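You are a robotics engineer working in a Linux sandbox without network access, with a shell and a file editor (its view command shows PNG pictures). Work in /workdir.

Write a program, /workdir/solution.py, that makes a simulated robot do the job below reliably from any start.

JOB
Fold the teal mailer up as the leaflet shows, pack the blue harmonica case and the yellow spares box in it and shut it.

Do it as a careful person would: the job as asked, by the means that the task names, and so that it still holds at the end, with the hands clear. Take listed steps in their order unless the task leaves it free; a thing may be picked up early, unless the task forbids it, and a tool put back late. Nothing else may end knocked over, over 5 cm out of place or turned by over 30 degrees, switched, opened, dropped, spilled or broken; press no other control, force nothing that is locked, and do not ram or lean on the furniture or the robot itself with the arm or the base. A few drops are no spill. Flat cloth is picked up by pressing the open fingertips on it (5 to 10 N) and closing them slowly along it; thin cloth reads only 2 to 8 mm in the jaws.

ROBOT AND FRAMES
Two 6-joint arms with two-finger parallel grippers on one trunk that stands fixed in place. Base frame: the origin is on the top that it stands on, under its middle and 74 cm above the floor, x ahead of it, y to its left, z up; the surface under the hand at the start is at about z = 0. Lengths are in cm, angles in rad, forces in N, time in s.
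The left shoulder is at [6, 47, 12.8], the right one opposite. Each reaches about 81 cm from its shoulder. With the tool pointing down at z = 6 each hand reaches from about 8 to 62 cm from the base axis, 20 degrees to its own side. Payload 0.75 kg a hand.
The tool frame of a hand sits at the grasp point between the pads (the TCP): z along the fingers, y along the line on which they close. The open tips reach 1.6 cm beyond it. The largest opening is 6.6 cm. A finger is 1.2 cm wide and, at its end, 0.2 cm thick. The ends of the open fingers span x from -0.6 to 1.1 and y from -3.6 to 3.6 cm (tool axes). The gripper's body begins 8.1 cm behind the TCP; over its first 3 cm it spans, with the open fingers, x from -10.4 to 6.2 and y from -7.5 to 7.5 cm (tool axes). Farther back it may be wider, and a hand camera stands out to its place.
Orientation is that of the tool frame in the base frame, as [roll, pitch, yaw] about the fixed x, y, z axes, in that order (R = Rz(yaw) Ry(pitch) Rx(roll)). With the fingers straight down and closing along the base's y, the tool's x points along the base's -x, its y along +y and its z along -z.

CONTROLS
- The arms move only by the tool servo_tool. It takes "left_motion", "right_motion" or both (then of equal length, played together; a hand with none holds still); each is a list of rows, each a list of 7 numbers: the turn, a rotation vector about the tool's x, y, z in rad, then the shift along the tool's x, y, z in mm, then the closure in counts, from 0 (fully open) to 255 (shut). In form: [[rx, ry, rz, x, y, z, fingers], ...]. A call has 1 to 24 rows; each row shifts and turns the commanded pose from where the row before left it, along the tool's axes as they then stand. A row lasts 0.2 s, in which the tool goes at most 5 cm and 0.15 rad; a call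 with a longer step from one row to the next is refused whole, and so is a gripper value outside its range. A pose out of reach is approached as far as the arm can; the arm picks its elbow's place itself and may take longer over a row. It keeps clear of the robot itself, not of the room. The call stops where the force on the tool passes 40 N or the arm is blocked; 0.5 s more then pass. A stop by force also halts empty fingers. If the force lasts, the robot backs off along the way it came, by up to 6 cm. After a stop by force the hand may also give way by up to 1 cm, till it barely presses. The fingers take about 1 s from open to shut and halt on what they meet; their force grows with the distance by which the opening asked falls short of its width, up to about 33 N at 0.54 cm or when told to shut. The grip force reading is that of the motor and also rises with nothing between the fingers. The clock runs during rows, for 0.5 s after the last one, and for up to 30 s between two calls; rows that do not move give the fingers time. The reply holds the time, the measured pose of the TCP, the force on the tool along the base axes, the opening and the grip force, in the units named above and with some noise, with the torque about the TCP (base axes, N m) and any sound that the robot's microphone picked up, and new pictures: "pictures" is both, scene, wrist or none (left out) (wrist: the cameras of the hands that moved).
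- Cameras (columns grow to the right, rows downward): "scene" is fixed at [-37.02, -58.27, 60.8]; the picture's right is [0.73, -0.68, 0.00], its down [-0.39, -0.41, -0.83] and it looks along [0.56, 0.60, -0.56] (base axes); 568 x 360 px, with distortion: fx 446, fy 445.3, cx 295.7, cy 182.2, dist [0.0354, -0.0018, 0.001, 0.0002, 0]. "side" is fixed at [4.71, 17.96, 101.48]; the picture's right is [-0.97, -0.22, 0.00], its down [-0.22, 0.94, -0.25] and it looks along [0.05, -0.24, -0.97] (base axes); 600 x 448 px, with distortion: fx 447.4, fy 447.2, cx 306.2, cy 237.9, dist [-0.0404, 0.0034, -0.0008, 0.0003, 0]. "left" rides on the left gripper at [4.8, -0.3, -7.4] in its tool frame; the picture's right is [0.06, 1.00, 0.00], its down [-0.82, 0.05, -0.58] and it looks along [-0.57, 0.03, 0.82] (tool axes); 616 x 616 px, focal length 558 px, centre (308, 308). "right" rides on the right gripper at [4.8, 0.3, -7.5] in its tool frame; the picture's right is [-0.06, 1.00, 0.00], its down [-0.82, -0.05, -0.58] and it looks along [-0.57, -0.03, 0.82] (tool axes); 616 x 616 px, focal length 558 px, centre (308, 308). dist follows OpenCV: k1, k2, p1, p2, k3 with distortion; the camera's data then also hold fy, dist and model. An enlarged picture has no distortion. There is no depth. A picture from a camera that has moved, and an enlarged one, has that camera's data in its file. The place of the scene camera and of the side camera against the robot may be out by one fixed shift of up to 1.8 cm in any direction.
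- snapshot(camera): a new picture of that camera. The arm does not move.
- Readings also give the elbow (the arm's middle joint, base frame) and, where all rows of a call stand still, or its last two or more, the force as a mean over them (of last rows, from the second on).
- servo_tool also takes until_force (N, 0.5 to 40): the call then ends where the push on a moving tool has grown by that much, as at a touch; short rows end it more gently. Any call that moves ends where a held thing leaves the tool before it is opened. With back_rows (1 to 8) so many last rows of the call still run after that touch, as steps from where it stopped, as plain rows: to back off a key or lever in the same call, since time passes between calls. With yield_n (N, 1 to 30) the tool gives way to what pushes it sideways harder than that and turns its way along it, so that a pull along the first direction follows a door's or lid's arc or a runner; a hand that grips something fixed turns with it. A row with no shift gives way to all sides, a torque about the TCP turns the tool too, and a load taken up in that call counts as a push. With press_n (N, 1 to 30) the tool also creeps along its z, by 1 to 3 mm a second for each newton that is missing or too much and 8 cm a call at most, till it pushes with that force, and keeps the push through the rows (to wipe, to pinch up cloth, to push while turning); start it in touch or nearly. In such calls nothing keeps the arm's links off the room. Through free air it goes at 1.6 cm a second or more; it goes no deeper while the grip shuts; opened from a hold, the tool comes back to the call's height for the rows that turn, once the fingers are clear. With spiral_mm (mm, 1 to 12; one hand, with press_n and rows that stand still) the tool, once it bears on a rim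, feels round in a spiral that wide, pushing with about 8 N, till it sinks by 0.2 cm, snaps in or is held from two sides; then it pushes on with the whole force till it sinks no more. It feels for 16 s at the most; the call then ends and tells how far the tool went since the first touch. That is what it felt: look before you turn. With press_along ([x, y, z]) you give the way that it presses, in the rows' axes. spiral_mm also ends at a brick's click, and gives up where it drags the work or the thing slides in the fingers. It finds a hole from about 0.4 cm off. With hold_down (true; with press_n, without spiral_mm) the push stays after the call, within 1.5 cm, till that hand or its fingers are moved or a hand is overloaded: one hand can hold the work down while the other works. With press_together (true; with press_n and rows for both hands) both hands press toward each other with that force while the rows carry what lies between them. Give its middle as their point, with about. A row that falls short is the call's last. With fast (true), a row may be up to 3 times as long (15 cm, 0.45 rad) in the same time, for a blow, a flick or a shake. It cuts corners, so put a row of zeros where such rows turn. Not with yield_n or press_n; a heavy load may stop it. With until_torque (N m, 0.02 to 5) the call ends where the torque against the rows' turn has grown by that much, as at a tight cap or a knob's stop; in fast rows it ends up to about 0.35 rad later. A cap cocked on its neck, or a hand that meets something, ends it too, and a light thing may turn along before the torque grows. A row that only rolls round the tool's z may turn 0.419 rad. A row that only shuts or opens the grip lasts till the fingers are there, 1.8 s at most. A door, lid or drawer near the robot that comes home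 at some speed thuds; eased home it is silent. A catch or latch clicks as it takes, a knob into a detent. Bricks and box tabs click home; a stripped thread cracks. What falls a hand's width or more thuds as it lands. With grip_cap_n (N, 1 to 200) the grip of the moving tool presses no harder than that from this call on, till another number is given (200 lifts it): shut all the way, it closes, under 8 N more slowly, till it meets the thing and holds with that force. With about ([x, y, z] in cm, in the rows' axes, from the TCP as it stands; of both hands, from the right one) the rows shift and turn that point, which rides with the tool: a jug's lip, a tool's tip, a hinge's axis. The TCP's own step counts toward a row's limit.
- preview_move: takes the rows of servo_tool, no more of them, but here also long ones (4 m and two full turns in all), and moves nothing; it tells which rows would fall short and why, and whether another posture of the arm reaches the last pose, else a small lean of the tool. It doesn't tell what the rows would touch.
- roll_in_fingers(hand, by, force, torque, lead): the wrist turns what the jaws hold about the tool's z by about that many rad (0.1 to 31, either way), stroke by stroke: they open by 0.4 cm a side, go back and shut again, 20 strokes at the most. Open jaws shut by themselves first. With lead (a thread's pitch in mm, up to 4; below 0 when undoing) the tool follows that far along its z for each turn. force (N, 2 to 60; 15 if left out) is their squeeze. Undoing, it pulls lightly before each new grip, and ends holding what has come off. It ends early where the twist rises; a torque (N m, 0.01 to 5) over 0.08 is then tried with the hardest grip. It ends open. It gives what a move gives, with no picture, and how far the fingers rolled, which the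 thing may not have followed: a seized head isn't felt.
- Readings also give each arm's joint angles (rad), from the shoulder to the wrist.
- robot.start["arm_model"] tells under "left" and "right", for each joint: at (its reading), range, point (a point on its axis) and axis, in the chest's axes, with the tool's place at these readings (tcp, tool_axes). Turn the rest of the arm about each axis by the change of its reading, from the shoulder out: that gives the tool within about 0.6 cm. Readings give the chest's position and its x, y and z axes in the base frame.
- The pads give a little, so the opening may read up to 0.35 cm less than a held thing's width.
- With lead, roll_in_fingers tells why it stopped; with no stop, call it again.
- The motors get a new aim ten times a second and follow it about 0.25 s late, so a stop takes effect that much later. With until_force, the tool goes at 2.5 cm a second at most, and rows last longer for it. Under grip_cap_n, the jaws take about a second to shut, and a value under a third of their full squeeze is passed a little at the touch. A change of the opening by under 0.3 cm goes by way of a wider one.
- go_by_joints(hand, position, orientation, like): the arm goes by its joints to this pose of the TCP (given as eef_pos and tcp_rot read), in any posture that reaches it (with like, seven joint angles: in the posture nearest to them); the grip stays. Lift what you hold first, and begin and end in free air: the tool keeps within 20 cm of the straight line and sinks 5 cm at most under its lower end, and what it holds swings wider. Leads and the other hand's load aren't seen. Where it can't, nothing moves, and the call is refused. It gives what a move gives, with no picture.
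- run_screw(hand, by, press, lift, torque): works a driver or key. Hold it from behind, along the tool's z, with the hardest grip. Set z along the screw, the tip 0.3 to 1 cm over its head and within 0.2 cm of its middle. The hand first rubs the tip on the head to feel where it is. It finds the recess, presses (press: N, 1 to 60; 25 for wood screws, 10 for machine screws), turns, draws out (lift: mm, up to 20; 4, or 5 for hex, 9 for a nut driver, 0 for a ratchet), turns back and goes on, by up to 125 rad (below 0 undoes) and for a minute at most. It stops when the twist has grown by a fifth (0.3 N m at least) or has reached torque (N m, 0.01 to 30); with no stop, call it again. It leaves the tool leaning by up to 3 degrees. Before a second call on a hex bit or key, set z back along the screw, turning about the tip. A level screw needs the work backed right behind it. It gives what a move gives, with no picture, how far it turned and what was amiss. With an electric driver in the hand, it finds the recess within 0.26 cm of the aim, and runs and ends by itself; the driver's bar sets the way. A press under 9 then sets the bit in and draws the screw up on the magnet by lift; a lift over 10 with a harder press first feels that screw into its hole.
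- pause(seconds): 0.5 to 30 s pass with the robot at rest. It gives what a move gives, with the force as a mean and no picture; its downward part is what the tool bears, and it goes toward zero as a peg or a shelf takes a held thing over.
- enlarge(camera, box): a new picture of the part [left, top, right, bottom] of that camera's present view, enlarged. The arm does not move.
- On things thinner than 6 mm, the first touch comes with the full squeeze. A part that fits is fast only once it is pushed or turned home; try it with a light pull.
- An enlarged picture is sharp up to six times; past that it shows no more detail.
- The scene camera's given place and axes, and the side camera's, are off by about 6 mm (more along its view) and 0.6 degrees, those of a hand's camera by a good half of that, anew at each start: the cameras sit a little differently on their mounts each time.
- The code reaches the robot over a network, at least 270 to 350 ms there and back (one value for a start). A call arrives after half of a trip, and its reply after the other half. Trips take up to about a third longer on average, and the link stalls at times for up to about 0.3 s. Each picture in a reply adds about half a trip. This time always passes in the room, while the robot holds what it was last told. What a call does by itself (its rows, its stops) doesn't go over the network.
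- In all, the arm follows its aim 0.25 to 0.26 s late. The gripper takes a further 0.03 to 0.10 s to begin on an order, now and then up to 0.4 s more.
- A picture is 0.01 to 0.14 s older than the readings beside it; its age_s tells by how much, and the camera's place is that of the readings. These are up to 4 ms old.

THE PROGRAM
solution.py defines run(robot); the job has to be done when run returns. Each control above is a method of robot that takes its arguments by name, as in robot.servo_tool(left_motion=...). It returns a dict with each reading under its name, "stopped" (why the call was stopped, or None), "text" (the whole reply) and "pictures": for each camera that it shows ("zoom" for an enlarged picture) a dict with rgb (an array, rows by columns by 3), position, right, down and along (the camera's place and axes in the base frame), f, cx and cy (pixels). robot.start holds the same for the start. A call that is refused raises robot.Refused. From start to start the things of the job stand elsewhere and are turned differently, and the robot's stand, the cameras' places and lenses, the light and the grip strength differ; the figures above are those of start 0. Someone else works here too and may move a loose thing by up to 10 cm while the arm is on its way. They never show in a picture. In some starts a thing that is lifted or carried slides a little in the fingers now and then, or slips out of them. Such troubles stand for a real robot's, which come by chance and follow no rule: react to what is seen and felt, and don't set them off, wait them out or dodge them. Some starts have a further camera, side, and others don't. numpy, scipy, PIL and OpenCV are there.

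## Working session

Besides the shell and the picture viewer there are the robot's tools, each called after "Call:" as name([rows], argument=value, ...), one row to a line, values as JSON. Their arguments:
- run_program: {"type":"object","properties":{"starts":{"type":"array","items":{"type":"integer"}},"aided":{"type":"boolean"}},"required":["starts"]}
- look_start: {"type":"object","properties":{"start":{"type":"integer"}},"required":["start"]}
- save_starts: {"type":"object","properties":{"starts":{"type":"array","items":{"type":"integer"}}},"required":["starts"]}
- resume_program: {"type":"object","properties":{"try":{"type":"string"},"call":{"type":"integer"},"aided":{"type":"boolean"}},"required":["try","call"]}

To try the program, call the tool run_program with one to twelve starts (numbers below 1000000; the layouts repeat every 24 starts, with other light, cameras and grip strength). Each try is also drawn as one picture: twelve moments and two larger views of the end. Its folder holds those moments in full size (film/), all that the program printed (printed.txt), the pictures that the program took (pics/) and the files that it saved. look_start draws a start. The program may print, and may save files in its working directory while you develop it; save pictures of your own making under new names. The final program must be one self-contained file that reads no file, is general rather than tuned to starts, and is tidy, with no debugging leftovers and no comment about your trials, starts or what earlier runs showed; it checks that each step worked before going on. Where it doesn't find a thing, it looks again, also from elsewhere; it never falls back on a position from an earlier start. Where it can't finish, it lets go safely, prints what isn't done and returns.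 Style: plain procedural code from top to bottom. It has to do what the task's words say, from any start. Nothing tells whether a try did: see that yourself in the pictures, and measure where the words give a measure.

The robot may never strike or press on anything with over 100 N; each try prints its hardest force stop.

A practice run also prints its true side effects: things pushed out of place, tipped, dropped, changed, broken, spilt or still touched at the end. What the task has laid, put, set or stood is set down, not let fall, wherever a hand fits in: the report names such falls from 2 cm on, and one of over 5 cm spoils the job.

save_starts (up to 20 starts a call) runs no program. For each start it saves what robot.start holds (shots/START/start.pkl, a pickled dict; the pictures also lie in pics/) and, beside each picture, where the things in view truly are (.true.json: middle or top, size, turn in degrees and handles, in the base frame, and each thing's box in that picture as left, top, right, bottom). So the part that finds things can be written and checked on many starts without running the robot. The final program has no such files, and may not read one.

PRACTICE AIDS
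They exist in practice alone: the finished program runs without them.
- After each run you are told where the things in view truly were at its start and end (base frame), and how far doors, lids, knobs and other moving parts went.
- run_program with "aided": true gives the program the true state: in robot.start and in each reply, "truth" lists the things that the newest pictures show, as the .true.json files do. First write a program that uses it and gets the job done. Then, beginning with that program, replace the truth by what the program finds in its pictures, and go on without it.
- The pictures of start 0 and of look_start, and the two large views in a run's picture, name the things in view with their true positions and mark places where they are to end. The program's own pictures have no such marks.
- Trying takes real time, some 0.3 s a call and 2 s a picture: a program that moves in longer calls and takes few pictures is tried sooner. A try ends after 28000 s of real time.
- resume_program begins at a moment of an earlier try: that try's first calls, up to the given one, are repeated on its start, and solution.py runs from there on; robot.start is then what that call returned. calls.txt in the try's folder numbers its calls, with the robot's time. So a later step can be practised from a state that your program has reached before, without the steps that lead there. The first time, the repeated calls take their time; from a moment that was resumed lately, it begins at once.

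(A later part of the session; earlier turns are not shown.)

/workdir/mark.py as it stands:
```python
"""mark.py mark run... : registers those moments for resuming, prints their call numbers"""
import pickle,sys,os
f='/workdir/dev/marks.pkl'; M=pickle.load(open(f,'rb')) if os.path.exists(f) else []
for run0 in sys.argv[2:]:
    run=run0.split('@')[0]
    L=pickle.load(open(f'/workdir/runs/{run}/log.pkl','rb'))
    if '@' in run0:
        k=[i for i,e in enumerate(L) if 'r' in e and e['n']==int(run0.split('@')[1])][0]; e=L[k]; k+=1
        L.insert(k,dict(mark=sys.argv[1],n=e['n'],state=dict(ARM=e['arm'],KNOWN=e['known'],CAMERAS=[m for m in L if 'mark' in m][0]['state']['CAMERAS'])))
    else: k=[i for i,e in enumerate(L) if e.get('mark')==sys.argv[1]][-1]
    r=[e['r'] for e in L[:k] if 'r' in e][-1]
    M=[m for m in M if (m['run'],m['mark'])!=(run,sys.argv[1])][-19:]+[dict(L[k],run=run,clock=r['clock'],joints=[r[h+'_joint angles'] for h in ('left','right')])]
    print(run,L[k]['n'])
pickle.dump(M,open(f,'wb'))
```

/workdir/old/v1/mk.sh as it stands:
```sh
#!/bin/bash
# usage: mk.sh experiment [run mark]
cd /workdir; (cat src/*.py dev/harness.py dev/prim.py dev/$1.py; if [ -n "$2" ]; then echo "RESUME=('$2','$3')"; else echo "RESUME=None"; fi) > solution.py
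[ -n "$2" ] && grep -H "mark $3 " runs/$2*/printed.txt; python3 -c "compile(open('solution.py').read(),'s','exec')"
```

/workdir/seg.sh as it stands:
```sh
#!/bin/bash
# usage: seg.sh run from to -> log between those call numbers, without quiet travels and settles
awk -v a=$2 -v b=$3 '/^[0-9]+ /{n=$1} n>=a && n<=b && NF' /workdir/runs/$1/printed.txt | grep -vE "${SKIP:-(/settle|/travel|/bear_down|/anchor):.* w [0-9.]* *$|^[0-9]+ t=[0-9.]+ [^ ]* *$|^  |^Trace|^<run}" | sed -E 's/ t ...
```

```bash
cd /workdir; ./seg.sh 061_start124 160 227 | cut -c1-210; echo; ./seg.sh 061_start132 160 227 | cut -c1-210
```

```text
161 pry:854 | l -3.1 22.8 2.0 e -1 -2 3 F 2 -2 6 w 6.60 
164 pry:856 | l -3.0 22.7 0.5 e 0 5 -2 F -7 24 10 w 6.60 
165 pry:857 | l -3.0 23.0 0.4 e 0 2 -1 F 1 -2 1 w 4.97 >> place:23.1 -17.2 0.0 
166 pry:861 | l -2.9 20.4 6.0 e 1 -1 -1 F -5 19 -2 w 3.70 >> LT:16 LI:40 
167 pry:862 | l -3.0 20.0 6.7 e 0 -1 -1 F -6 17 -3 w 6.60 >> LO:8 LT:9 LI:27 
168 pick_up_flap:869 | l -3.0 24.1 2.8 e 0 -1 -0 F 2 0 4 w 6.60 >> LO:-0 LT:3 LI:16 
169 pick_up_flap:872 | l -3.2 20.1 4.7 e -2 -1 -2 F 2 2 7 w 3.50 >> LO:7 LT:8 LI:26 
170 pick_up_flap:873 | l -3.3 21.0 4.2 e -3 -4 1 F 6 -19 1 w 0.22 >> LI:31 place:23.1 -16.9 0.0 
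171 lift_side:1041 | l -3.1 13.4 12.1 e -1 -0 -3 F -6 22 -6 w 0.18 >> LBE:83 LFE:88 LO:69 LT:3 LI:12 
172 lift_side:1044 | l -3.2 19.3 13.7 e -2 0 -3 F -1 0 -10 w 2.49 >> LBE:76 LFE:83 LO:33 LI:17 
SEE139 lift_side:1046 [23.1 -16.9 -0.1] d 0.0 0.3 0.0 err -0.0 -0.0 -0.1 fit 153 184 TILT(1, 0.3) LO=34/33 LT=21/3
178 nudge_back_wall:1055 | l 6.0 10.5 10.4 e 3 0 -13 F 17 -18 -2 w 0.00 >> B:88 LW:4 LO:18 
179 nudge_back_wall:1056 | l 9.8 10.4 10.1 e -2 -1 -7 F -16 17 -2 w 0.00 >> LO:24 
SEE144 nudge_back_wall:1058 [23.0 -17.0 0.6] d -0.1 -0.1 0.7 err -0.1 -0.1 -0.4 fit 144 180 TILT(1, 0.3) B=88/87 L=-2/1 LO=25/24
184 roll_over:1103 | l -1.2 9.4 5.1 e 1 -1 2 F -4 16 3 w 6.60 >> B:80 LBE:89 LFE:89 LO:89 LT:66 LI:46 place:23.3 -17.2 0.0 
185 roll_over:1104 | l -1.3 8.5 2.9 e -0 -2 2 F -6 23 0 w 4.20 >> LT:70 LI:79 
186 roll_over:1105 | l -1.4 9.7 1.5 e -1 -3 2 F 6 -30 4 w 0.81 >> LI:112 
187 roll_side:1116 | l -1.4 9.7 1.3 e -1 -3 2 F 8 -26 9 w 0.81 >> LT:64 
188 roll_side:1118 | l -1.4 10.1 8.2 e -1 1 -14 F -7 18 -8 w 4.95 >> LBE:83 LO:62 LT:41 LI:70 
189 travel:478 | l -0.1 26.9 16.3 e -1 -1 4 F 8 -14 4 w 6.56 >> LFE:85 
SEE152 roll_side:1122 [23.2 -17.2 -0.2] d 0.2 -0.1 -0.8 err -0.0 -0.1 -0.2 fit 167 234 LO=74/nan LT=55/38 LI=77/nan
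193 travel:478 | l -1.3 15.8 7.4 e 0 2 -1 F -6 14 2 w 6.56 >> LO:50 LI:65 
194 roll_over:1103 | l -1.2 7.7 5.8 e 1 2 -1 F -6 21 0 w 6.58 >> LBE:88 LFE:89 LO:86 
195 roll_over:1104 | l -1.3 8.5 2.4 e 0 -2 -3 F -4 14 0 w 4.05 >> LT:54 LI:97 
196 roll_over:1105 | l -1.3 9.8 1.1 e -0 -2 -2 F 6 -28 2 w 0.81 >> LO:90 LT:59 LI:120 
197 roll_side:1116 | l -1.2 9.8 1.0 e 1 -2 -1 F 7 -26 9 w 0.81 
198 roll_side:1118 | l -1.3 10.0 8.9 e 0 -1 -7 F -9 28 -7 w 5.04 >> LBE:79 LO:51 LT:38 LI:71 
SEE160 roll_side:1122 [23.1 -17.1 -0.1] d -0.0 0.1 0.1 err 0.0 0.0 -0.1 fit 190 258 LO=58/nan LT=41/38 LI=61/nan
203 travel:478 | l -1.4 15.8 7.3 e -1 2 -2 F -4 12 2 w 6.60 >> LFE:86 
204 roll_over:1103 | l -1.2 7.8 5.6 e 1 2 -3 F -6 22 0 w 6.60 >> LBE:88 LO:84 
205 roll_over:1104 | l -1.3 8.6 2.5 e -0 -1 -2 F -8 31 -2 w 4.29 >> LFE:89 LO:89 LT:52 LI:99 
206 roll_over:1105 | l -1.4 9.8 1.2 e -1 -3 -1 F 8 -30 4 w 0.81 >> LT:57 LI:122 
207 roll_side:1116 | l -1.4 9.8 1.1 e -1 -3 0 F 6 -26 9 w 0.81 
208 roll_side:1118 | l -1.4 10.1 8.2 e -1 0 -14 F -6 19 -7 w 4.97 >> LBE:82 LO:60 LT:39 LI:74 
209 travel:478 | l -0.1 26.8 15.9 e -1 -2 0 F 8 -13 2 w 6.58 >> LFE:86 
SEE168 roll_side:1122 [23.1 -17.1 -0.1] d 0.0 -0.0 -0.0 err -0.1 -0.0 -0.1 fit 192 264 LO=58/nan LT=40/38 LI=63/nan
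213 travel:478 | l -1.4 15.6 7.5 e -1 -0 0 F -5 14 2 w 6.58 >> LO:51 
214 roll_over:1103 | l -1.0 7.7 5.7 e 3 2 -1 F -7 21 -0 w 6.58 >> LBE:88 LO:85 
215 roll_over:1104 | l -1.2 8.6 2.5 e 1 -1 -2 F -8 31 -3 w 4.09 >> LFE:89 LO:89 LT:51 LI:100 
216 roll_over:1105 | l -1.2 9.8 1.5 e 1 -3 2 F 8 -30 5 w 0.81 >> LT:56 LI:123 
217 roll_side:1116 | l -1.2 9.8 1.4 e 1 -2 3 F 6 -26 10 w 0.81 
218 roll_side:1118 | l -1.2 10.0 8.9 e 1 -0 -7 F -8 26 -5 w 5.04 >> LBE:79 LFE:86 LO:52 LT:38 LI:73 
SEE176 roll_side:1122 [23.1 -17.1 -0.1] d -0.0 -0.0 0.1 err -0.1 -0.0 -0.1 fit 181 260 LO=61/nan LT=40/38 LI=62/nan
FAILED the tabs of the left wall do not go home
223 let_go:1492 | l 0.0 30.1 21.1 e -0 1 -1 F 0 -2 -10 w 6.60 
224 let_go:1492 | r -5.7 -7.5 10.3 e 1 -1 0 F -0 1 -8 w 2.18 

161 pry:854 | l -2.9 22.9 1.8 e 1 -1 2 F 1 -3 6 w 6.56 
162 pry:856 | l -2.9 22.3 0.6 e 1 1 -1 F -4 16 1 w 6.59 
163 pry:857 | l -2.8 23.0 0.4 e 2 2 -1 F 4 -3 2 w 5.01 
164 pry:861 | l -2.8 20.5 6.1 e 2 0 -0 F -4 15 1 w 2.32 >> LO:4 LT:17 LI:38 place:23.0 -17.5 0.0 
165 pry:862 | l -2.8 20.1 6.6 e 2 0 -2 F -4 14 -3 w 6.59 >> LO:9 LT:10 LI:24 
166 pick_up_flap:869 | l -3.0 23.9 3.1 e 0 -3 3 F 2 -1 4 w 6.59 >> LO:0 LT:5 LI:15 
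168 pick_up_flap:872 | l -3.1 20.1 4.9 e -1 -0 -1 F 1 1 5 w 3.50 >> LO:7 LT:10 LI:24 
169 pick_up_flap:873 | l -3.2 20.9 4.5 e -2 -4 4 F 6 -16 0 w 0.19 >> LI:28 place:23.0 -17.2 0.0 
170 lift_side:1041 | l -3.0 13.5 12.3 e 0 1 -1 F -6 21 -6 w 0.18 >> LBE:83 LFE:87 LO:68 LT:5 LI:12 tilt:2.0 0.5 
171 lift_side:1044 | l -3.0 19.3 13.9 e 0 0 -0 F -0 -0 -10 w 2.48 >> LBE:78 LFE:83 LO:33 LI:16 
SEE138 lift_side:1046 [23.1 -16.9 -0.6] d 0.1 0.1 -0.3 err 0.1 0.2 -0.6 fit 140 180 TILT(1, 0.5) LO=33/32 LT=22/6
177 nudge_back_wall:1055 | l 6.1 10.6 11.2 e 4 1 -4 F 17 -17 -2 w 0.00 >> B:88 LW:4 LO:23 
178 nudge_back_wall:1056 | l 10.1 10.5 10.6 e 1 -0 -2 F -16 15 -3 w 0.00 
SEE143 nudge_back_wall:1058 [23.1 -16.8 -0.2] d -0.0 0.2 0.5 err 0.2 0.3 -0.2 fit 124 184 TILT(1, 0.4) B=87/88 L=0/1 LO=22/24
183 roll_over:1103 | l -1.1 9.0 5.6 e 2 -5 7 F -5 16 3 w 6.59 >> B:81 LBE:90 LFE:90 LO:90 LT:64 LI:40 place:23.1 -17.5 -1.0 tilt:1.0 0.2 
184 roll_over:1104 | l -1.2 8.3 3.1 e 1 -4 4 F -9 28 -2 w 3.86 >> LT:68 LI:82 
185 roll_over:1105 | l -1.0 9.4 2.1 e 3 -6 8 F 3 -12 2 w 0.82 >> LI:112 
186 roll_side:1116 | l -1.2 9.5 2.0 e 1 -5 9 F 6 -22 13 w 0.82 
187 roll_side:1118 | l -1.3 9.8 9.8 e 0 -2 2 F -9 30 -7 w 4.99 >> LBE:80 LFE:86 LO:50 LT:39 LI:64 
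SEE151 roll_side:1122 [23.1 -17.0 -0.3] d 0.0 -0.2 -0.1 err 0.1 0.3 -0.3 fit 166 240 TILT(1, 0.3) LFE=78/86 LO=56/nan LT=16/39 LI=70/nan
193 roll_over:1103 | l -1.1 7.5 5.6 e 2 -0 -3 F -6 20 -1 w 6.59 >> LBE:89 LO:88 
194 roll_over:1104 | l -1.2 8.6 2.5 e 1 -1 -1 F -8 30 -3 w 4.03 >> LFE:89 LT:56 LI:96 
195 roll_over:1105 | l -1.3 9.8 1.1 e -0 -3 -2 F 9 -31 1 w 0.82 >> LT:62 LI:117 
196 roll_side:1116 | l -1.3 9.8 1.0 e 0 -3 -1 F 8 -27 7 w 0.82 
197 roll_side:1118 | l -1.3 10.0 9.4 e 0 -1 -2 F -8 22 -5 w 4.98 >> LBE:80 LFE:86 LO:51 LT:39 LI:69 
SEE159 roll_side:1122 [23.0 -17.0 -0.1] d -0.1 -0.0 0.2 err 0.1 0.3 -0.1 fit 182 260 TILT(1, 0.3) LFE=78/86 LO=52/nan LT=40/39 LI=61/nan
202 travel:478 | l -1.1 16.2 7.4 e 2 4 1 F -5 12 1 w 6.58 >> place:22.9 -17.2 0.0 
203 roll_over:1103 | l -1.2 7.6 5.3 e 1 1 -5 F -7 19 0 w 6.59 >> LBE:88 LO:86 
204 roll_over:1104 | l -1.3 8.7 2.3 e 0 0 -4 F -8 30 -2 w 4.03 >> LFE:89 LT:55 LI:100 
205 roll_over:1105 | l -1.4 9.8 0.9 e -1 -3 -4 F 8 -31 1 w 0.82 >> LO:90 LT:60 LI:120 
206 roll_side:1116 | l -1.5 9.8 0.8 e -2 -2 -3 F 6 -24 8 w 0.82 
207 roll_side:1118 | l -1.4 10.1 8.3 e -1 0 -13 F -8 22 -7 w 5.01 >> LBE:82 LO:59 LT:40 LI:73 
SEE167 roll_side:1122 [23.0 -17.0 0.0] d -0.0 0.0 0.2 err 0.1 0.3 0.0 fit 186 265 TILT(1, 0.3) LFE=78/86 LO=53/nan LT=37/39 LI=66/nan
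212 travel:478 | l -1.3 15.9 7.1 e 0 1 -3 F -5 12 1 w 6.59 >> LO:50 
213 roll_over:1103 | l -1.3 7.7 5.6 e 0 1 -2 F -5 20 0 w 6.59 >> LBE:88 LO:85 
214 roll_over:1104 | l -1.3 8.7 2.5 e -0 0 -2 F -8 28 -2 w 4.06 >> LO:89 LT:53 LI:100 
215 roll_over:1105 | l -1.4 9.8 1.2 e -1 -3 -1 F 5 -18 -0 w 0.83 >> LT:59 LI:121 
216 roll_side:1116 | l -1.4 9.8 1.0 e -1 -3 -1 F 7 -22 10 w 0.83 
217 roll_side:1118 | l -1.4 10.0 8.7 e -1 -1 -9 F -9 24 -7 w 4.98 >> LBE:81 LO:56 LT:39 LI:73 
218 travel:478 | l 0.2 26.7 16.2 e 2 -3 3 F 8 -13 3 w 6.58 >> LFE:86 
SEE175 roll_side:1122 [23.0 -17.0 -0.2] d -0.0 -0.0 -0.2 err 0.1 0.2 -0.2 fit 192 272 TILT(1, 0.3) LFE=78/86 LO=52/nan LT=39/39 LI=65/nan
FAILED the tabs of the left wall do not go home
222 let_go:1492 | l -0.1 30.2 21.2 e 0 1 1 F -0 -1 -8 w 6.58 
223 let_go:1492 | r -5.7 -7.7 10.1 e -1 -2 -1 F -2 0 -11 w 2.18 >> F:87 
```

```bash
cd /workdir; for r in runs/061_* runs/060_*; do echo "== $r"; ./seg.sh $(basename $r) 100 400 | grep -E "roll_over:|roll_side:1(116|1[01][0-9]).*w 0\.[789]" | sed -E 's/ e [-0-9]+ [-0-9]+ [-0-9]+//; s/roll_over:[0-9]+/ro/; s/roll_side:[0-9]+/rs/; s/place:.*//; s/[LR][BF]E:[0-9]+ //g' | cut -c1-110 | head -9; done; diff <(sed -n '/^def roll_push/,/^def build_left/p' runs/060_start110/solution.py) <(sed -n '/^def roll_push/,/^def build_left/p' src/g_hold.py)
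```

```text
== runs/061_start110
187 ro | l -1.3 9.6 5.0 F -4 17 2 w 6.61 >> LO:85 LT:85 LI:28 
188 ro | l -1.4 8.6 2.5 F -8 30 -1 w 4.07 >> LO:89 LT:98 LI:53 
189 ro | l -1.4 9.7 1.9 F 5 -26 8 w 0.85 >> LT:70 LI:110 
190 rs | l -1.4 9.8 1.7 F 6 -26 12 w 0.86 >> LT:80 LI:100 heard: click, click
256 ro | r -1.3 -9.5 4.9 F -5 -9 3 w 6.61 >> RO:87 RT:91 RI:20 
257 ro | r -1.3 -8.6 2.6 F -5 -8 0 w 4.16 >> RT:99 RI:48 
258 ro | r -1.3 -10.0 2.1 F -1 2 9 w 0.85 >> RT:70 RI:110 
259 rs | r -1.3 -10.0 1.9 F 5 8 14 w 0.85 >> RT:80 RI:100 heard: click, click
== runs/061_start114
225 ro | l -1.2 9.3 5.0 F -5 18 1 w 6.59 >> LO:90 LT:85 LI:24 tilt:1.0 0.2 
226 ro | l -1.0 8.3 2.8 F 7 -32 2 w 4.85 >> LT:90 LI:49 
228 ro | l -1.2 8.7 2.5 F -8 33 -3 w 3.92 >> LI:57 
229 ro | l -1.1 10.0 2.0 F 7 -24 10 w 0.85 >> LT:70 LI:110 
230 rs | l -1.1 10.0 1.8 F 6 -19 15 w 0.85 >> LT:80 LI:100 heard: click, click
295 ro | r -1.3 -9.4 4.9 F -6 -10 4 w 6.59 >> RO:88 RT:93 RI:19 
296 ro | r -1.3 -8.5 2.5 F -5 -12 1 w 4.03 >> RI:58 
297 ro | r -1.3 -9.7 1.7 F 3 13 6 w 0.81 >> RT:73 RI:108 
298 rs | r -1.3 -9.8 1.6 F 2 10 14 w 0.81 >> RT:80 RI:100 heard: click, click
== runs/061_start115
191 ro | l -1.2 9.4 5.0 F -5 15 2 w 6.61 >> LO:86 LT:90 LI:22 
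192 ro | l -1.3 8.5 2.6 F -6 28 -1 w 4.07 >> LO:90 LT:99 LI:51 
193 ro | l -1.3 9.8 1.9 F 5 -25 8 w 0.84 >> LT:70 LI:110 
194 rs | l -1.3 9.8 1.7 F 5 -20 14 w 0.84 >> LT:80 LI:100 heard: click, click
261 ro | r -1.3 -9.5 5.0 F -4 -10 3 w 6.61 >> RO:90 RT:90 RI:17 
262 ro | r -1.2 -8.6 3.0 F 5 12 1 w 4.10 >> RT:99 RI:45 stopped in row 12 (right hand): the held thing left th
264 ro | l -0.9 10.0 1.2 F 6 -20 2 w 0.84 
266 ro | r -1.1 -9.7 2.5 F -1 -2 8 w 0.87 >> RT:71 RI:109 
267 rs | r -1.1 -9.7 2.2 F 2 8 16 w 0.84 >> RT:81 RI:99 heard: click, click
== runs/061_start120
195 ro | l -1.2 9.4 5.0 F -5 16 4 w 6.60 >> LO:85 LT:87 LI:27 
196 ro | l -1.2 8.6 2.6 F -8 31 -2 w 4.11 >> LO:90 LT:98 LI:52 
197 ro | l -1.2 9.9 1.9 F 4 -20 5 w 0.83 >> LT:71 LI:109 
198 rs | l -1.2 9.9 1.8 F 5 -22 14 w 0.84 >> LT:80 LI:100 heard: click, click
264 ro | r -1.2 -9.4 4.8 F -6 -10 3 w 6.59 >> RO:87 RT:92 RI:22 
265 ro | r -1.3 -8.7 2.3 F -6 -13 -0 w 4.05 >> RT:98 RI:54 
266 ro | r -1.3 -9.7 1.8 F 2 9 9 w 0.82 >> RT:73 RI:107 
267 rs | r -1.3 -9.8 1.6 F 4 10 16 w 0.82 >> RT:80 RI:100 heard: click, click
== runs/061_start121
203 ro | l -1.4 9.5 4.9 F -4 16 4 w 6.59 >> B:86 LO:86 LT:87 LI:28 
204 ro | l -1.4 8.7 2.5 F -8 30 -2 w 4.08 >> LT:97 LI:55 
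205 ro | l -1.5 9.8 2.0 F 4 -23 6 w 0.84 >> LO:90 LT:70 LI:110 
206 rs | l -1.5 9.8 1.8 F 4 -23 12 w 0.86 >> LT:80 LI:100 heard: click, click
269 ro | r -1.4 -9.4 5.1 F -4 -11 3 w 6.59 >> RO:90 RT:91 RI:15 
270 ro | r -1.4 -8.5 2.7 F -6 -12 1 w 4.08 >> RT:98 RI:50 
271 ro | r -1.4 -9.3 2.3 F 1 5 7 w 2.00 >> RT:84 RI:83 
272 rs | r -1.3 -9.8 1.9 F 4 8 15 w 0.84 >> RT:81 RI:100 heard: click, click
== runs/061_start122
190 ro | l -1.3 9.4 4.9 F -3 14 3 w 6.60 >> B:85 LO:88 LT:92 LI:18 
191 ro | l -1.3 8.5 2.5 F -3 17 1 w 4.14 >> LI:52 
192 ro | l -1.3 10.1 1.2 F 6 -23 6 w 0.83 >> LT:70 LI:110 
193 rs | l -1.3 10.0 1.0 F 4 -19 10 w 0.84 >> LT:80 LI:100 heard: click, click
261 ro | r -1.2 -9.4 4.9 F -4 -8 5 w 6.60 >> LT:87 RO:88 RT:94 RI:18 
262 ro | r -1.2 -8.6 2.5 F -4 -9 2 w 4.06 >> RI:54 
263 ro | r -1.2 -9.9 1.8 F 2 6 6 w 0.82 >> RT:74 RI:106 
264 rs | r -1.2 -9.9 1.6 F 4 9 12 w 0.82 >> RT:80 RI:100 heard: click, click
== runs/061_start123
== runs/061_start124
184 ro | l -1.2 9.4 5.1 F -4 16 3 w 6.60 >> B:80 LO:89 LT:66 LI:46 
185 ro | l -1.3 8.5 2.9 F -6 23 0 w 4.20 >> LT:70 LI:79 
186 ro | l -1.4 9.7 1.5 F 6 -30 4 w 0.81 >> LI:112 
187 rs | l -1.4 9.7 1.3 F 8 -26 9 w 0.81 >> LT:64 
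194 ro | l -1.2 7.7 5.8 F -6 21 0 w 6.58 >> LO:86 
195 ro | l -1.3 8.5 2.4 F -4 14 0 w 4.05 >> LT:54 LI:97 
196 ro | l -1.3 9.8 1.1 F 6 -28 2 w 0.81 >> LO:90 LT:59 LI:120 
197 rs | l -1.2 9.8 1.0 F 7 -26 9 w 0.81 
204 ro | l -1.2 7.8 5.6 F -6 22 0 w 6.60 >> LO:84 
== runs/061_start125
197 ro | l -1.1 9.4 5.0 F -7 18 2 w 6.60 >> B:85 LO:88 LT:93 LI:17 
198 ro | l -1.2 8.6 2.6 F -3 15 1 w 4.12 >> LI:53 
199 ro | l -1.1 10.0 1.9 F 0 -4 1 w 0.87 >> LT:70 LI:111 
200 rs | l -1.1 10.0 1.7 F 6 -19 15 w 0.84 >> LT:80 LI:100 heard: click, click
269 ro | r -1.3 -9.3 4.9 F -6 -10 4 w 6.60 >> RO:90 RT:95 RI:16 
270 ro | r -1.4 -8.6 2.4 F -2 -3 3 w 4.09 >> RI:56 
271 ro | r -1.3 -9.8 1.8 F 1 4 5 w 0.84 >> RT:72 RI:108 
272 rs | r -1.3 -9.8 1.7 F 5 11 12 w 0.84 >> RT:80 RI:100 heard: click, click
== runs/061_start127
212 ro | l -1.3 9.4 5.1 F -5 14 5 w 6.60 >> B:83 LO:90 LT:81 LI:30 
213 ro | l -1.5 8.6 2.5 F -7 25 0 w 4.08 >> LT:89 LI:64 
214 ro | l -1.6 9.7 1.4 F 7 -28 6 w 0.82 >> LT:71 LI:109 
215 rs | l -1.7 9.8 1.2 F 6 -24 10 w 0.82 >> LT:80 LI:100 heard: click, click
281 ro | r -1.4 -9.3 5.0 F -5 -12 3 w 6.58 >> RO:90 RT:88 RI:20 
282 ro | r -1.3 -8.6 2.7 F -5 -13 0 w 4.08 >> RI:60 
283 ro | r -1.2 -9.8 1.9 F 4 8 9 w 0.82 >> RT:70 RI:110 
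284 rs | r -1.3 -9.8 1.8 F 3 9 14 w 0.84 >> RT:80 RI:100 heard: click, click
== runs/061_start128
256 ro | l -1.2 9.4 4.9 F -4 15 5 w 6.59 >> B:84 LO:90 LT:90 LI:22 
257 ro | l -1.3 8.6 2.3 F -7 29 -2 w 4.08 >> LI:60 
258 ro | l -1.3 9.7 1.4 F 6 -28 4 w 0.82 >> LT:72 LI:108 
259 rs | l -1.4 9.7 1.3 F 5 -24 12 w 0.82 >> LT:80 LI:100 heard: click, click
326 ro | r -1.3 -9.5 4.7 F -4 -9 4 w 6.59 >> RO:90 RT:93 RI:18 
327 ro | r -1.4 -8.7 2.3 F -5 -11 -1 w 4.10 >> RI:55 
328 ro | r -1.4 -10.1 1.7 F 1 1 6 w 0.84 >> RT:71 RI:109 
329 rs | r -1.3 -10.1 1.5 F 1 5 15 w 0.84 >> RT:80 RI:100 heard: click, click
== runs/061_start132
183 ro | l -1.1 9.0 5.6 F -5 16 3 w 6.59 >> B:81 LO:90 LT:64 LI:40 
184 ro | l -1.2 8.3 3.1 F -9 28 -2 w 3.86 >> LT:68 LI:82 
185 ro | l -1.0 9.4 2.1 F 3 -12 2 w 0.82 >> LI:112 
186 rs | l -1.2 9.5 2.0 F 6 -22 13 w 0.82 
193 ro | l -1.1 7.5 5.6 F -6 20 -1 w 6.59 >> LO:88 
194 ro | l -1.2 8.6 2.5 F -8 30 -3 w 4.03 >> LT:56 LI:96 
195 ro | l -1.3 9.8 1.1 F 9 -31 1 w 0.82 >> LT:62 LI:117 
196 rs | l -1.3 9.8 1.0 F 8 -27 7 w 0.82 
203 ro | l -1.2 7.6 5.3 F -7 19 0 w 6.59 >> LO:86 
== runs/060_start103
254 ro | l -1.2 9.4 5.1 F -4 14 3 w 6.59 >> B:86 LO:89 LT:85 LI:23 
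255 ro | l -1.4 8.5 2.6 F -8 27 -0 w 4.43 >> LT:98 LI:50 
256 ro | l -1.4 9.7 1.6 F 6 -26 6 w 0.83 >> LT:71 LI:109 
257 rs | l -1.5 9.7 1.5 F 5 -24 11 w 0.83 >> LT:80 LI:100 heard: click, click
331 ro | r -1.3 -9.5 4.8 F -5 -11 3 w 6.59 >> RO:88 RT:94 RI:19 
332 ro | r -1.3 -8.6 2.5 F -5 -12 1 w 4.07 >> RT:98 RI:53 
333 ro | r -1.2 -9.8 2.0 F 0 4 9 w 0.83 >> RT:72 RI:108 
334 rs | r -1.2 -9.8 1.9 F 4 8 16 w 0.83 >> RT:81 RI:100 heard: click, click
== runs/060_start104
271 ro | l -1.2 9.4 4.8 F -4 16 3 w 6.61 >> B:84 LO:88 LT:93 LI:20 
272 ro | l -1.3 8.7 2.4 F -7 29 0 w 4.09 >> LI:57 
273 ro | l -1.2 9.8 1.8 F 5 -24 8 w 0.84 >> LT:70 LI:110 
274 rs | l -1.2 9.8 1.7 F 5 -20 13 w 0.84 >> LT:80 LI:101 heard: click, click
349 ro | r -1.4 -9.4 5.0 F -4 -10 0 w 6.61 >> RO:87 RT:93 
350 ro | r -1.4 -8.6 2.5 F -4 -9 0 w 4.12 >> RT:97 RI:51 
351 ro | r -1.3 -9.9 2.1 F -0 2 8 w 0.84 >> RT:70 RI:110 
352 rs | r -1.3 -9.9 1.9 F 3 8 14 w 0.84 >> LT:88 RT:80 RI:100 heard: click, click
== runs/060_start106
197 ro | l -1.3 9.2 4.8 F -5 14 3 w 6.58 >> B:85 LO:86 LT:87 LI:26 
198 ro | l -1.5 8.5 2.3 F -7 28 -1 w 4.12 >> LO:90 LT:98 LI:51 
199 ro | l -1.4 9.8 1.7 F 2 -16 6 w 0.84 >> LT:70 LI:110 
200 rs | l -1.4 9.8 1.5 F 4 -19 14 w 0.84 >> LT:80 LI:100 heard: click, click
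275 ro | r -1.3 -9.4 4.9 F -6 -10 4 w 6.61 >> RO:87 RT:92 RI:20 
276 ro | r -1.2 -8.6 2.6 F -5 -13 1 w 3.86 >> RT:99 RI:52 
277 ro | r -1.1 -9.9 2.1 F 0 4 13 w 0.81 >> RT:72 RI:108 
278 rs | r -1.2 -9.9 1.9 F 3 6 17 w 0.81 >> RT:80 RI:100 heard: click, click
== runs/060_start107
196 ro | l -1.4 9.5 5.0 F -4 13 2 w 6.60 >> B:84 LO:90 LT:86 LI:25 
197 ro | l -1.4 8.6 2.4 F -6 24 -2 w 3.99 >> LT:92 LI:60 
198 ro | l -1.5 9.9 1.5 F 2 -14 1 w 0.84 >> LT:72 LI:109 
199 rs | l -1.5 9.9 1.3 F 5 -21 10 w 0.84 >> LT:80 LI:100 
268 ro | r -1.3 -9.5 5.0 F -5 -10 4 w 6.60 >> RO:90 RT:91 RI:19 
269 ro | r -1.3 -8.7 2.5 F -6 -12 1 w 4.05 >> RI:60 
270 ro | r -1.3 -9.8 1.9 F 4 10 9 w 0.84 >> RT:71 RI:109 
271 rs | r -1.3 -9.8 1.8 F 2 10 14 w 0.84 >> RT:80 RI:100 heard: click, click
== runs/060_start110
213 ro | l -1.1 8.9 7.0 F -5 20 16 w 6.61 >> B:83 LO:91 LT:-7 LI:-29 
214 ro | l -1.0 7.8 6.8 F 7 -25 10 w 4.57 >> LT:2 LI:-6 
242 ro | l -1.3 9.7 4.8 F -6 19 3 w 6.61 >> LO:90 LT:-14 LI:-54 
243 ro | l -0.8 8.0 6.6 F 6 -23 9 w 4.28 >> LT:7 LI:-20 stopped in row 12 (left hand): force 40 N
362 ro | r -1.1 -9.1 5.4 F -4 -12 9 w 6.61 >> LT:108 RO:92 RT:74 RI:30 
363 ro | r -1.4 -8.5 2.4 F -6 -12 0 w 4.07 >> RO:88 RI:78 
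364 ro | r -1.3 -9.8 1.3 F 6 12 2 w 0.83 >> LI:-118 RT:70 RI:110 
365 rs | r -1.3 -9.8 1.2 F 4 8 10 w 0.83 >> RT:76 RI:104 
== runs/060_start112
226 ro | l -1.5 9.3 4.9 F -4 14 2 w 6.61 >> B:84 LO:84 LT:72 LI:45 
227 ro | l -1.5 8.6 2.4 F -7 27 -1 w 4.06 >> LO:90 LT:89 LI:63 
228 ro | l -1.5 9.8 1.6 F 6 -23 5 w 0.81 >> LT:70 LI:110 
229 rs | l -1.5 9.8 1.5 F 6 -22 10 w 0.84 >> LT:80 LI:100 heard: click, click
301 ro | r -1.4 -9.4 4.8 F -5 -7 5 w 6.58 >> RO:90 RT:91 RI:20 
302 ro | r -1.4 -8.5 2.2 F -5 -11 -0 w 4.12 >> RI:58 
303 ro | r -1.4 -9.9 1.6 F 2 6 10 w 0.84 >> RT:70 RI:110 
304 rs | r -1.4 -9.9 1.4 F 4 8 11 w 0.84 >> RT:80 RI:100 heard: click, click
== runs/060_start113
253 ro | l -1.2 9.3 5.1 F -4 14 3 w 6.60 >> LO:90 LT:78 LI:32 
254 ro | l -1.2 8.6 2.6 F -5 24 -0 w 4.06 >> LT:98 LI:52 
255 ro | l -1.3 9.8 1.7 F 5 -23 6 w 0.84 >> LT:70 LI:110 
256 rs | l -1.3 9.8 1.6 F 5 -18 14 w 0.84 >> LT:80 LI:100 heard: click, click
328 ro | r -1.4 -9.4 4.9 F -4 -9 4 w 6.58 >> RO:90 RT:93 RI:16 
329 ro | r -1.3 -8.5 2.7 F 6 13 -1 w 4.32 >> RT:99 RI:46 stopped in row 12 (right hand): the held thing left t
331 ro | l -1.2 9.9 1.0 F 7 -14 -2 w 0.82 
333 ro | r -1.2 -9.8 2.1 F 2 4 12 w 0.84 >> RT:70 RI:110 
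334 rs | r -1.3 -9.8 1.9 F 3 6 16 w 0.84 >> RT:80 RI:100 heard: click, click
== runs/060_start119
236 ro | l -1.5 9.2 5.0 F -5 16 2 w 6.59 >> B:83 LO:90 LT:61 LI:50 
237 ro | l -1.4 8.3 2.7 F 8 -33 3 w 4.10 >> LT:84 LI:63 stopped in row 12 (left hand): the held thing left the
239 ro | l -1.5 9.7 1.8 F 3 -9 3 w 0.82 >> LT:70 LI:110 
240 rs | l -1.5 9.6 1.6 F 6 -23 11 w 0.86 >> LT:80 LI:100 heard: click, click
317 ro | r -1.4 -9.4 4.8 F -4 -10 4 w 6.59 >> RO:90 RT:88 RI:22 
318 ro | r -1.3 -8.7 2.5 F -5 -12 2 w 4.06 >> RI:60 
319 ro | r -1.3 -10.0 1.8 F 4 9 10 w 0.82 >> RT:70 RI:110 
320 rs | r -1.3 -10.0 1.6 F 3 9 16 w 0.86 >> RT:80 RI:100 heard: click, click
== runs/060_start78
237 ro | l -1.5 9.2 5.1 F -4 16 2 w 6.60 >> B:84 LO:86 LT:73 LI:39 
238 ro | l -1.6 8.4 2.5 F -9 31 -2 w 4.11 >> LO:90 LT:89 LI:61 
239 ro | l -1.5 9.7 1.5 F 0 -2 0 w 0.84 >> LT:69 LI:111 
240 rs | l -1.5 9.7 1.3 F 6 -24 11 w 0.84 >> LT:79 LI:101 
312 ro | r -1.3 -9.4 4.8 F -5 -11 4 w 6.57 >> RO:90 RT:90 RI:20 
313 ro | r -1.3 -8.6 2.5 F -3 -11 1 w 4.05 >> RI:58 
314 ro | r -1.2 -9.8 1.9 F 3 9 11 w 0.84 >> RT:70 RI:110 
315 rs | r -1.2 -9.8 1.8 F 4 10 14 w 0.84 >> RT:80 RI:101 heard: click, click
== runs/060_start81
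197 ro | l -1.3 9.5 4.9 F -4 15 3 w 6.60 >> B:85 LO:88 LT:92 LI:20 
198 ro | l -1.2 8.5 2.5 F -8 28 -1 w 4.05 >> LT:97 LI:53 
199 ro | l -1.2 9.9 1.9 F 2 -11 4 w 0.83 >> LT:71 LI:110 
200 rs | l -1.2 9.9 1.8 F 6 -22 14 w 0.83 >> LT:80 LI:100 heard: click, click
272 ro | r -1.2 -9.4 4.8 F -5 -9 4 w 6.60 >> RO:87 RT:91 RI:23 
273 ro | r -1.4 -8.5 2.2 F -5 -11 2 w 3.86 >> RT:98 RI:53 
274 ro | r -1.3 -9.8 1.5 F 3 9 7 w 0.83 >> RT:74 RI:106 
275 rs | r -1.3 -9.9 1.3 F 3 12 11 w 0.83 >> RT:80 RI:100 heard: click, click
== runs/060_start97
253 ro | l -1.1 9.3 5.2 F -5 14 4 w 6.59 >> B:82 LO:90 LT:74 LI:36 
254 ro | l -1.2 8.6 2.5 F -8 29 -2 w 4.43 >> LT:84 LI:67 
255 ro | l -1.2 9.7 1.7 F 6 -25 4 w 0.84 >> LT:71 LI:109 
256 rs | l -1.2 9.7 1.6 F 5 -22 12 w 0.84 >> LT:79 LI:101 
328 ro | r -1.3 -9.4 4.8 F -3 -9 5 w 6.59 >> RO:90 RT:89 RI:23 
329 ro | r -1.4 -8.6 2.3 F -5 -10 0 w 3.97 >> RI:62 
330 ro | r -1.3 -9.9 1.7 F 3 8 10 w 0.84 >> RT:72 RI:108 
331 rs | r -1.4 -9.8 1.5 F 3 7 13 w 0.84 >> RT:80 RI:101 heard: click, click
== runs/060_start98
204 ro | l -1.2 9.4 4.9 F -4 16 2 w 6.60 >> B:85 LO:86 LT:83 LI:32 
205 ro | l -1.3 8.5 2.6 F -4 18 1 w 4.06 >> LT:94 LI:58 
206 ro | l -1.5 9.7 1.6 F 5 -25 4 w 0.84 >> LO:90 LT:70 LI:110 
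207 rs | l -1.5 9.7 1.5 F 4 -21 11 w 0.84 >> LT:80 LI:100 heard: click, click
277 ro | r -1.4 -9.4 4.9 F -4 -8 4 w 6.60 >> RO:90 RT:92 RI:18 
278 ro | r -1.5 -8.6 2.6 F -5 -10 0 w 4.37 >> RI:55 
279 ro | r -1.4 -9.8 2.0 F -0 3 9 w 0.86 >> RT:70 RI:110 
280 rs | r -1.4 -9.9 1.8 F 4 8 13 w 0.84 >> RT:80 RI:100 heard: click, click
7c7,8
<     return aim_at(point, R, OPEN if reach else min(OPEN, 10.6 - s * point[1]), finger=-np.sign(s * R[1, 1]))
---
>     opening = np.interp(outer, (40, 80), (0, OPEN)) if reach else min(OPEN, 10.6 - s * point[1])
>     return aim_at(point, R, opening, finger=-np.sign(s * R[1, 1]))
37,38c38,39
<         travel(robot, hand, roll_push(hand, min(outer - 8, 40), 20, 4.6, 1))
<         way = [roll_push(hand, a, 30, 1.2) for a in range(50, 91, 10)]
---
>         travel(robot, hand, roll_push(hand, 13, 0, 7))
>         way = [roll_push(hand, 22, 10, 3)] + [roll_push(hand, a, 30, 1.2) for a in range(40, 91, 10)]
46c47
<     """Roll the side over, squeeze and rock it so that its tabs find their slots, and press them home from above."""
---
>     """Roll the side over, squeeze and rock it so that its tabs click into their slots, and press them home from above."""
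55a57,62
>         if 'click' not in LAST['heard']:
>             KNOWN.update({outer: 70, hand + ' top': 50, hand + ' inner': 70})
>             travel(robot, hand, drawn_back(watching(hand), 8))
>             look(robot, outer, hand + ' top', hand + ' inner')
>             if KNOWN[outer] <= 78:
>                 continue
58,63c65
<         look(robot, outer, 'back')
<         if KNOWN[outer] <= 78:
<             KNOWN.update({hand + ' top': 35, hand + ' inner': 70})
<             look(robot, outer, hand + ' inner')
<             continue
<         KNOWN[outer] = 90
---
>         look(robot, 'back')
70c72
<     need(KNOWN[outer] > 78, f'the tabs of the {hand} wall do not go home')
---
>     raise Failed(f'the tabs of the {hand} wall do not go home')
```

```bash
cd /workdir; sed -n '/^def in_reach/,$p' src/c_arm.py; cat mk.sh
```

```text
def in_reach(robot, hand, aims):
    poses = [ARM[hand]['sent']] + [forward(hand, inverse(hand, *aim[:2]), AS_READ)[:2] for aim in aims]
    rows = [[*swing.tolist(), *(10 * shift).tolist(), 0] for swing, shift in map(step_between, poses, poses[1:])]
    return 'fall short' not in robot.preview_move(**{hand + '_motion': rows})['text']


def rows_for(aims):
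    """The rows that take the hands to their next aims: one, or as many as the step's length needs."""
    steps, rows = {}, {}
    for hand, aim in aims.items():
        before, ARM[hand]['sent'] = ARM[hand]['sent'], command_for(hand, aim)
        steps[hand] = step_between(before, ARM[hand]['sent'])
    n = 1 + int(max(max(np.linalg.norm(a) / 0.148, np.linalg.norm(b) / 4.9) for a, b in steps.values()))
    for hand, (swing, shift) in steps.items():
        fingers = round(255 * (1 - aims[hand][2] / OPEN))
        rows[hand] = [[float(x) for x in (*(swing / n), *(turn(-swing * i / n) @ shift * 10 / n), fingers)]
                      for i in range(n)]
    return rows


def play(robot, tracks, **options):
    """Send each hand's aims, a row apart. False if a hand was stopped on the way."""
    rows, source = {hand: [] for hand in tracks}, []
    for hand in tracks:
        if ARM[hand]['adrift']:
            anchor(robot, hand)
    for k, aims in enumerate(zip(*tracks.values())):
        for hand, more in rows_for(dict(zip(tracks, aims))).items():
            rows[hand] += more
        source += [k] * len(more)
    for first in range(0, len(source), 24):
        LAST.update(robot.servo_tool(**{h + '_motion': r[first:first + 24] for h, r in rows.items()}, **options))
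        text, stopped = LAST['text'], LAST['stopped']
        if stopped or 'out of reach' in text:
            row = re.search(r'stopped in row (\d+)', text)
            k = source[min(first + (int(row[1]) if row else 24), len(source)) - 1]
            resting = {hand: ARM[hand]['aim'] for hand in HANDS if stopped and hand not in tracks}
            for hand, aim in {**resting, **{hand: track[k] for hand, track in tracks.items()}}.items():
                take_over(hand, aim[2])
            for hand, aim in resting.items():
                if np.any(aim[3]):
                    play(robot, {hand: [(*aim[:3], 0.7 * aim[3])] * 2})
            harmless = not stopped or any(f'({hand} hand)' in text for hand in resting) \
                or 'left the tool' in text and not LAST.get('carrying')
            return harmless and play(robot, {hand: track[k + 1:] for hand, track in tracks.items()}, **options)
    return True


def learn_sag(hand):
    """After a free move: note how far each joint that has moved well hangs behind."""
    arm = ARM[hand]
    miss = arm['q'] - read_joints(hand)
    gain = np.where(arm['travel'] > 0.015, [.3, .6, .4, .2, .3, .2], 0)
    arm['sag'] = np.clip(arm['sag'] + gain * miss, -0.02, 0.02)


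def between(hand, start, q0, goal, by_joints):
    """The poses from one aim to the next, as a function of the share gone."""
    q1 = inverse(hand, *goal[:2])
    swing = turn_between(start[1], goal[1])
    return lambda t: (start[0] + t * (goal[0] - start[0]),
                      forward(hand, q0 + t * (q1 - q0))[1] if by_joints else start[1] @ turn(t * swing),
                      goal[2], start[3] + t * (goal[3] - start[3]))


def move(robot, ways, speed=15, by_joints=False, **options):
    """Take each hand through its list of aims (tips, axes, opening, push), in step with the other hand."""
    tracks = {hand: [ARM[hand]['aim']] for hand in ways}
    for k in range(max(map(len, ways.values()))):
        paths, rows = {}, 1
        for hand, way in ways.items():
            start, goal = tracks[hand][-1], way[min(k, len(way) - 1)]
            paths[hand] = between(hand, start, inverse(hand, *start[:2]), goal, by_joints)
            axes = [paths[hand](t)[1] for t in np.linspace(0, 1, 9)]
            swing = 8 * max(np.linalg.norm(turn_between(a, b)) for a, b in zip(axes, axes[1:]))
            rows = max(rows, np.linalg.norm(goal[0] - start[0]) / (0.2 * speed), swing / 0.115)
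        rows = int(np.ceil(rows - 1e-6))
        for hand in ways:
            tracks[hand] += [paths[hand](i / rows) for i in range(1, rows + 1)]
    return play(robot, {hand: track[1:] for hand, track in tracks.items()}, **options)


def settle(robot, *hands, within=0.15):
    """Work off what the arms still miss their aims by."""
    for _ in range(3):
        off = [h for h in hands if np.linalg.norm(hand_pose(h)[0] - ARM[h]['aim'][0]) > within and LAST[h + '_ft_force'][2] < 16]
        if not off:
            return
        for hand in off:
            arm = ARM[hand]
            miss = arm['q'] - read_joints(hand)
            lag = np.where(np.abs(miss) > 0.002, np.sign(miss), arm['lag'])
            arm.update(trim=np.where(np.abs(lag - arm['lag']) < 0.5, arm['trim'] + 0.9 * miss, 0), lag=lag)
        play(robot, {hand: [ARM[hand]['aim']] * 2 for hand in off})


def bear_down(robot, hand, reading):
    """Press on the bench till the force reads that much; the joints' friction takes a third of it."""
    for _ in range(5):
        tip, R, opening, push = ARM[hand]['aim']
        missing = reading - LAST[hand + '_ft_force'][2]
        if abs(missing) < 3:
            return
        play(robot, {hand: [(tip, R, opening, push - (0, 0, min(missing, 12)))] * 2})


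def aim_at(point, R, opening=0.0, push=(0, 0, 0), finger=0):
    """An aim from figures in the mailer's axes; with `finger` (1 or -1) the point is that finger's tip."""
    B, origin = box_frame()
    return origin + B @ (point - R @ [0.3, finger * (opening / 2 + 0.1), 0]), B @ R, opening, B @ push


def carried(hand, place):
    """The aim that takes the mailer, as the hand now has hold of it, to that place."""
    tip, R, opening, push = ARM[hand]['aim']
    (B0, origin0), (B1, origin1) = box_frame(), box_frame(place)
    return origin1 + B1 @ B0.T @ (tip - origin0), B1 @ B0.T @ R, opening, push


def drawn_back(aim, length):
    return aim[0] - length * aim[1][:, 2], aim[1], aim[2], np.zeros(3)


def width(hand):
    return LAST[hand + '_width']


def shifted(hand, shift=(0, 0, 0), opening=None):
    """The hand's present aim, moved along the base's axes and without any push."""
    tip, R, now, _ = ARM[hand]['aim']
    return tip + shift, R, now if opening is None else opening, np.zeros(3)

#!/bin/bash
# usage: [UNTIL=step] [NOSIDE=1] [PEEK=0] mk.sh [mark run...]
cd /workdir; (cat src/*.py dev/harness.py; if [ -n "$1" ]; then echo "RESUME=1"; else echo "RESUME=None"; fi; echo "UNTIL='$UNTIL'; NOSIDE=${NOSIDE:-0}; PEEK=${PEEK:-1}"; [ -n "$EXTRA" ] && cat $EXTRA) > solution.py
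[ -n "$2" ] && python3 mark.py "$@"; python3 -c "compile(open('solution.py').read(),'s','exec')"
```

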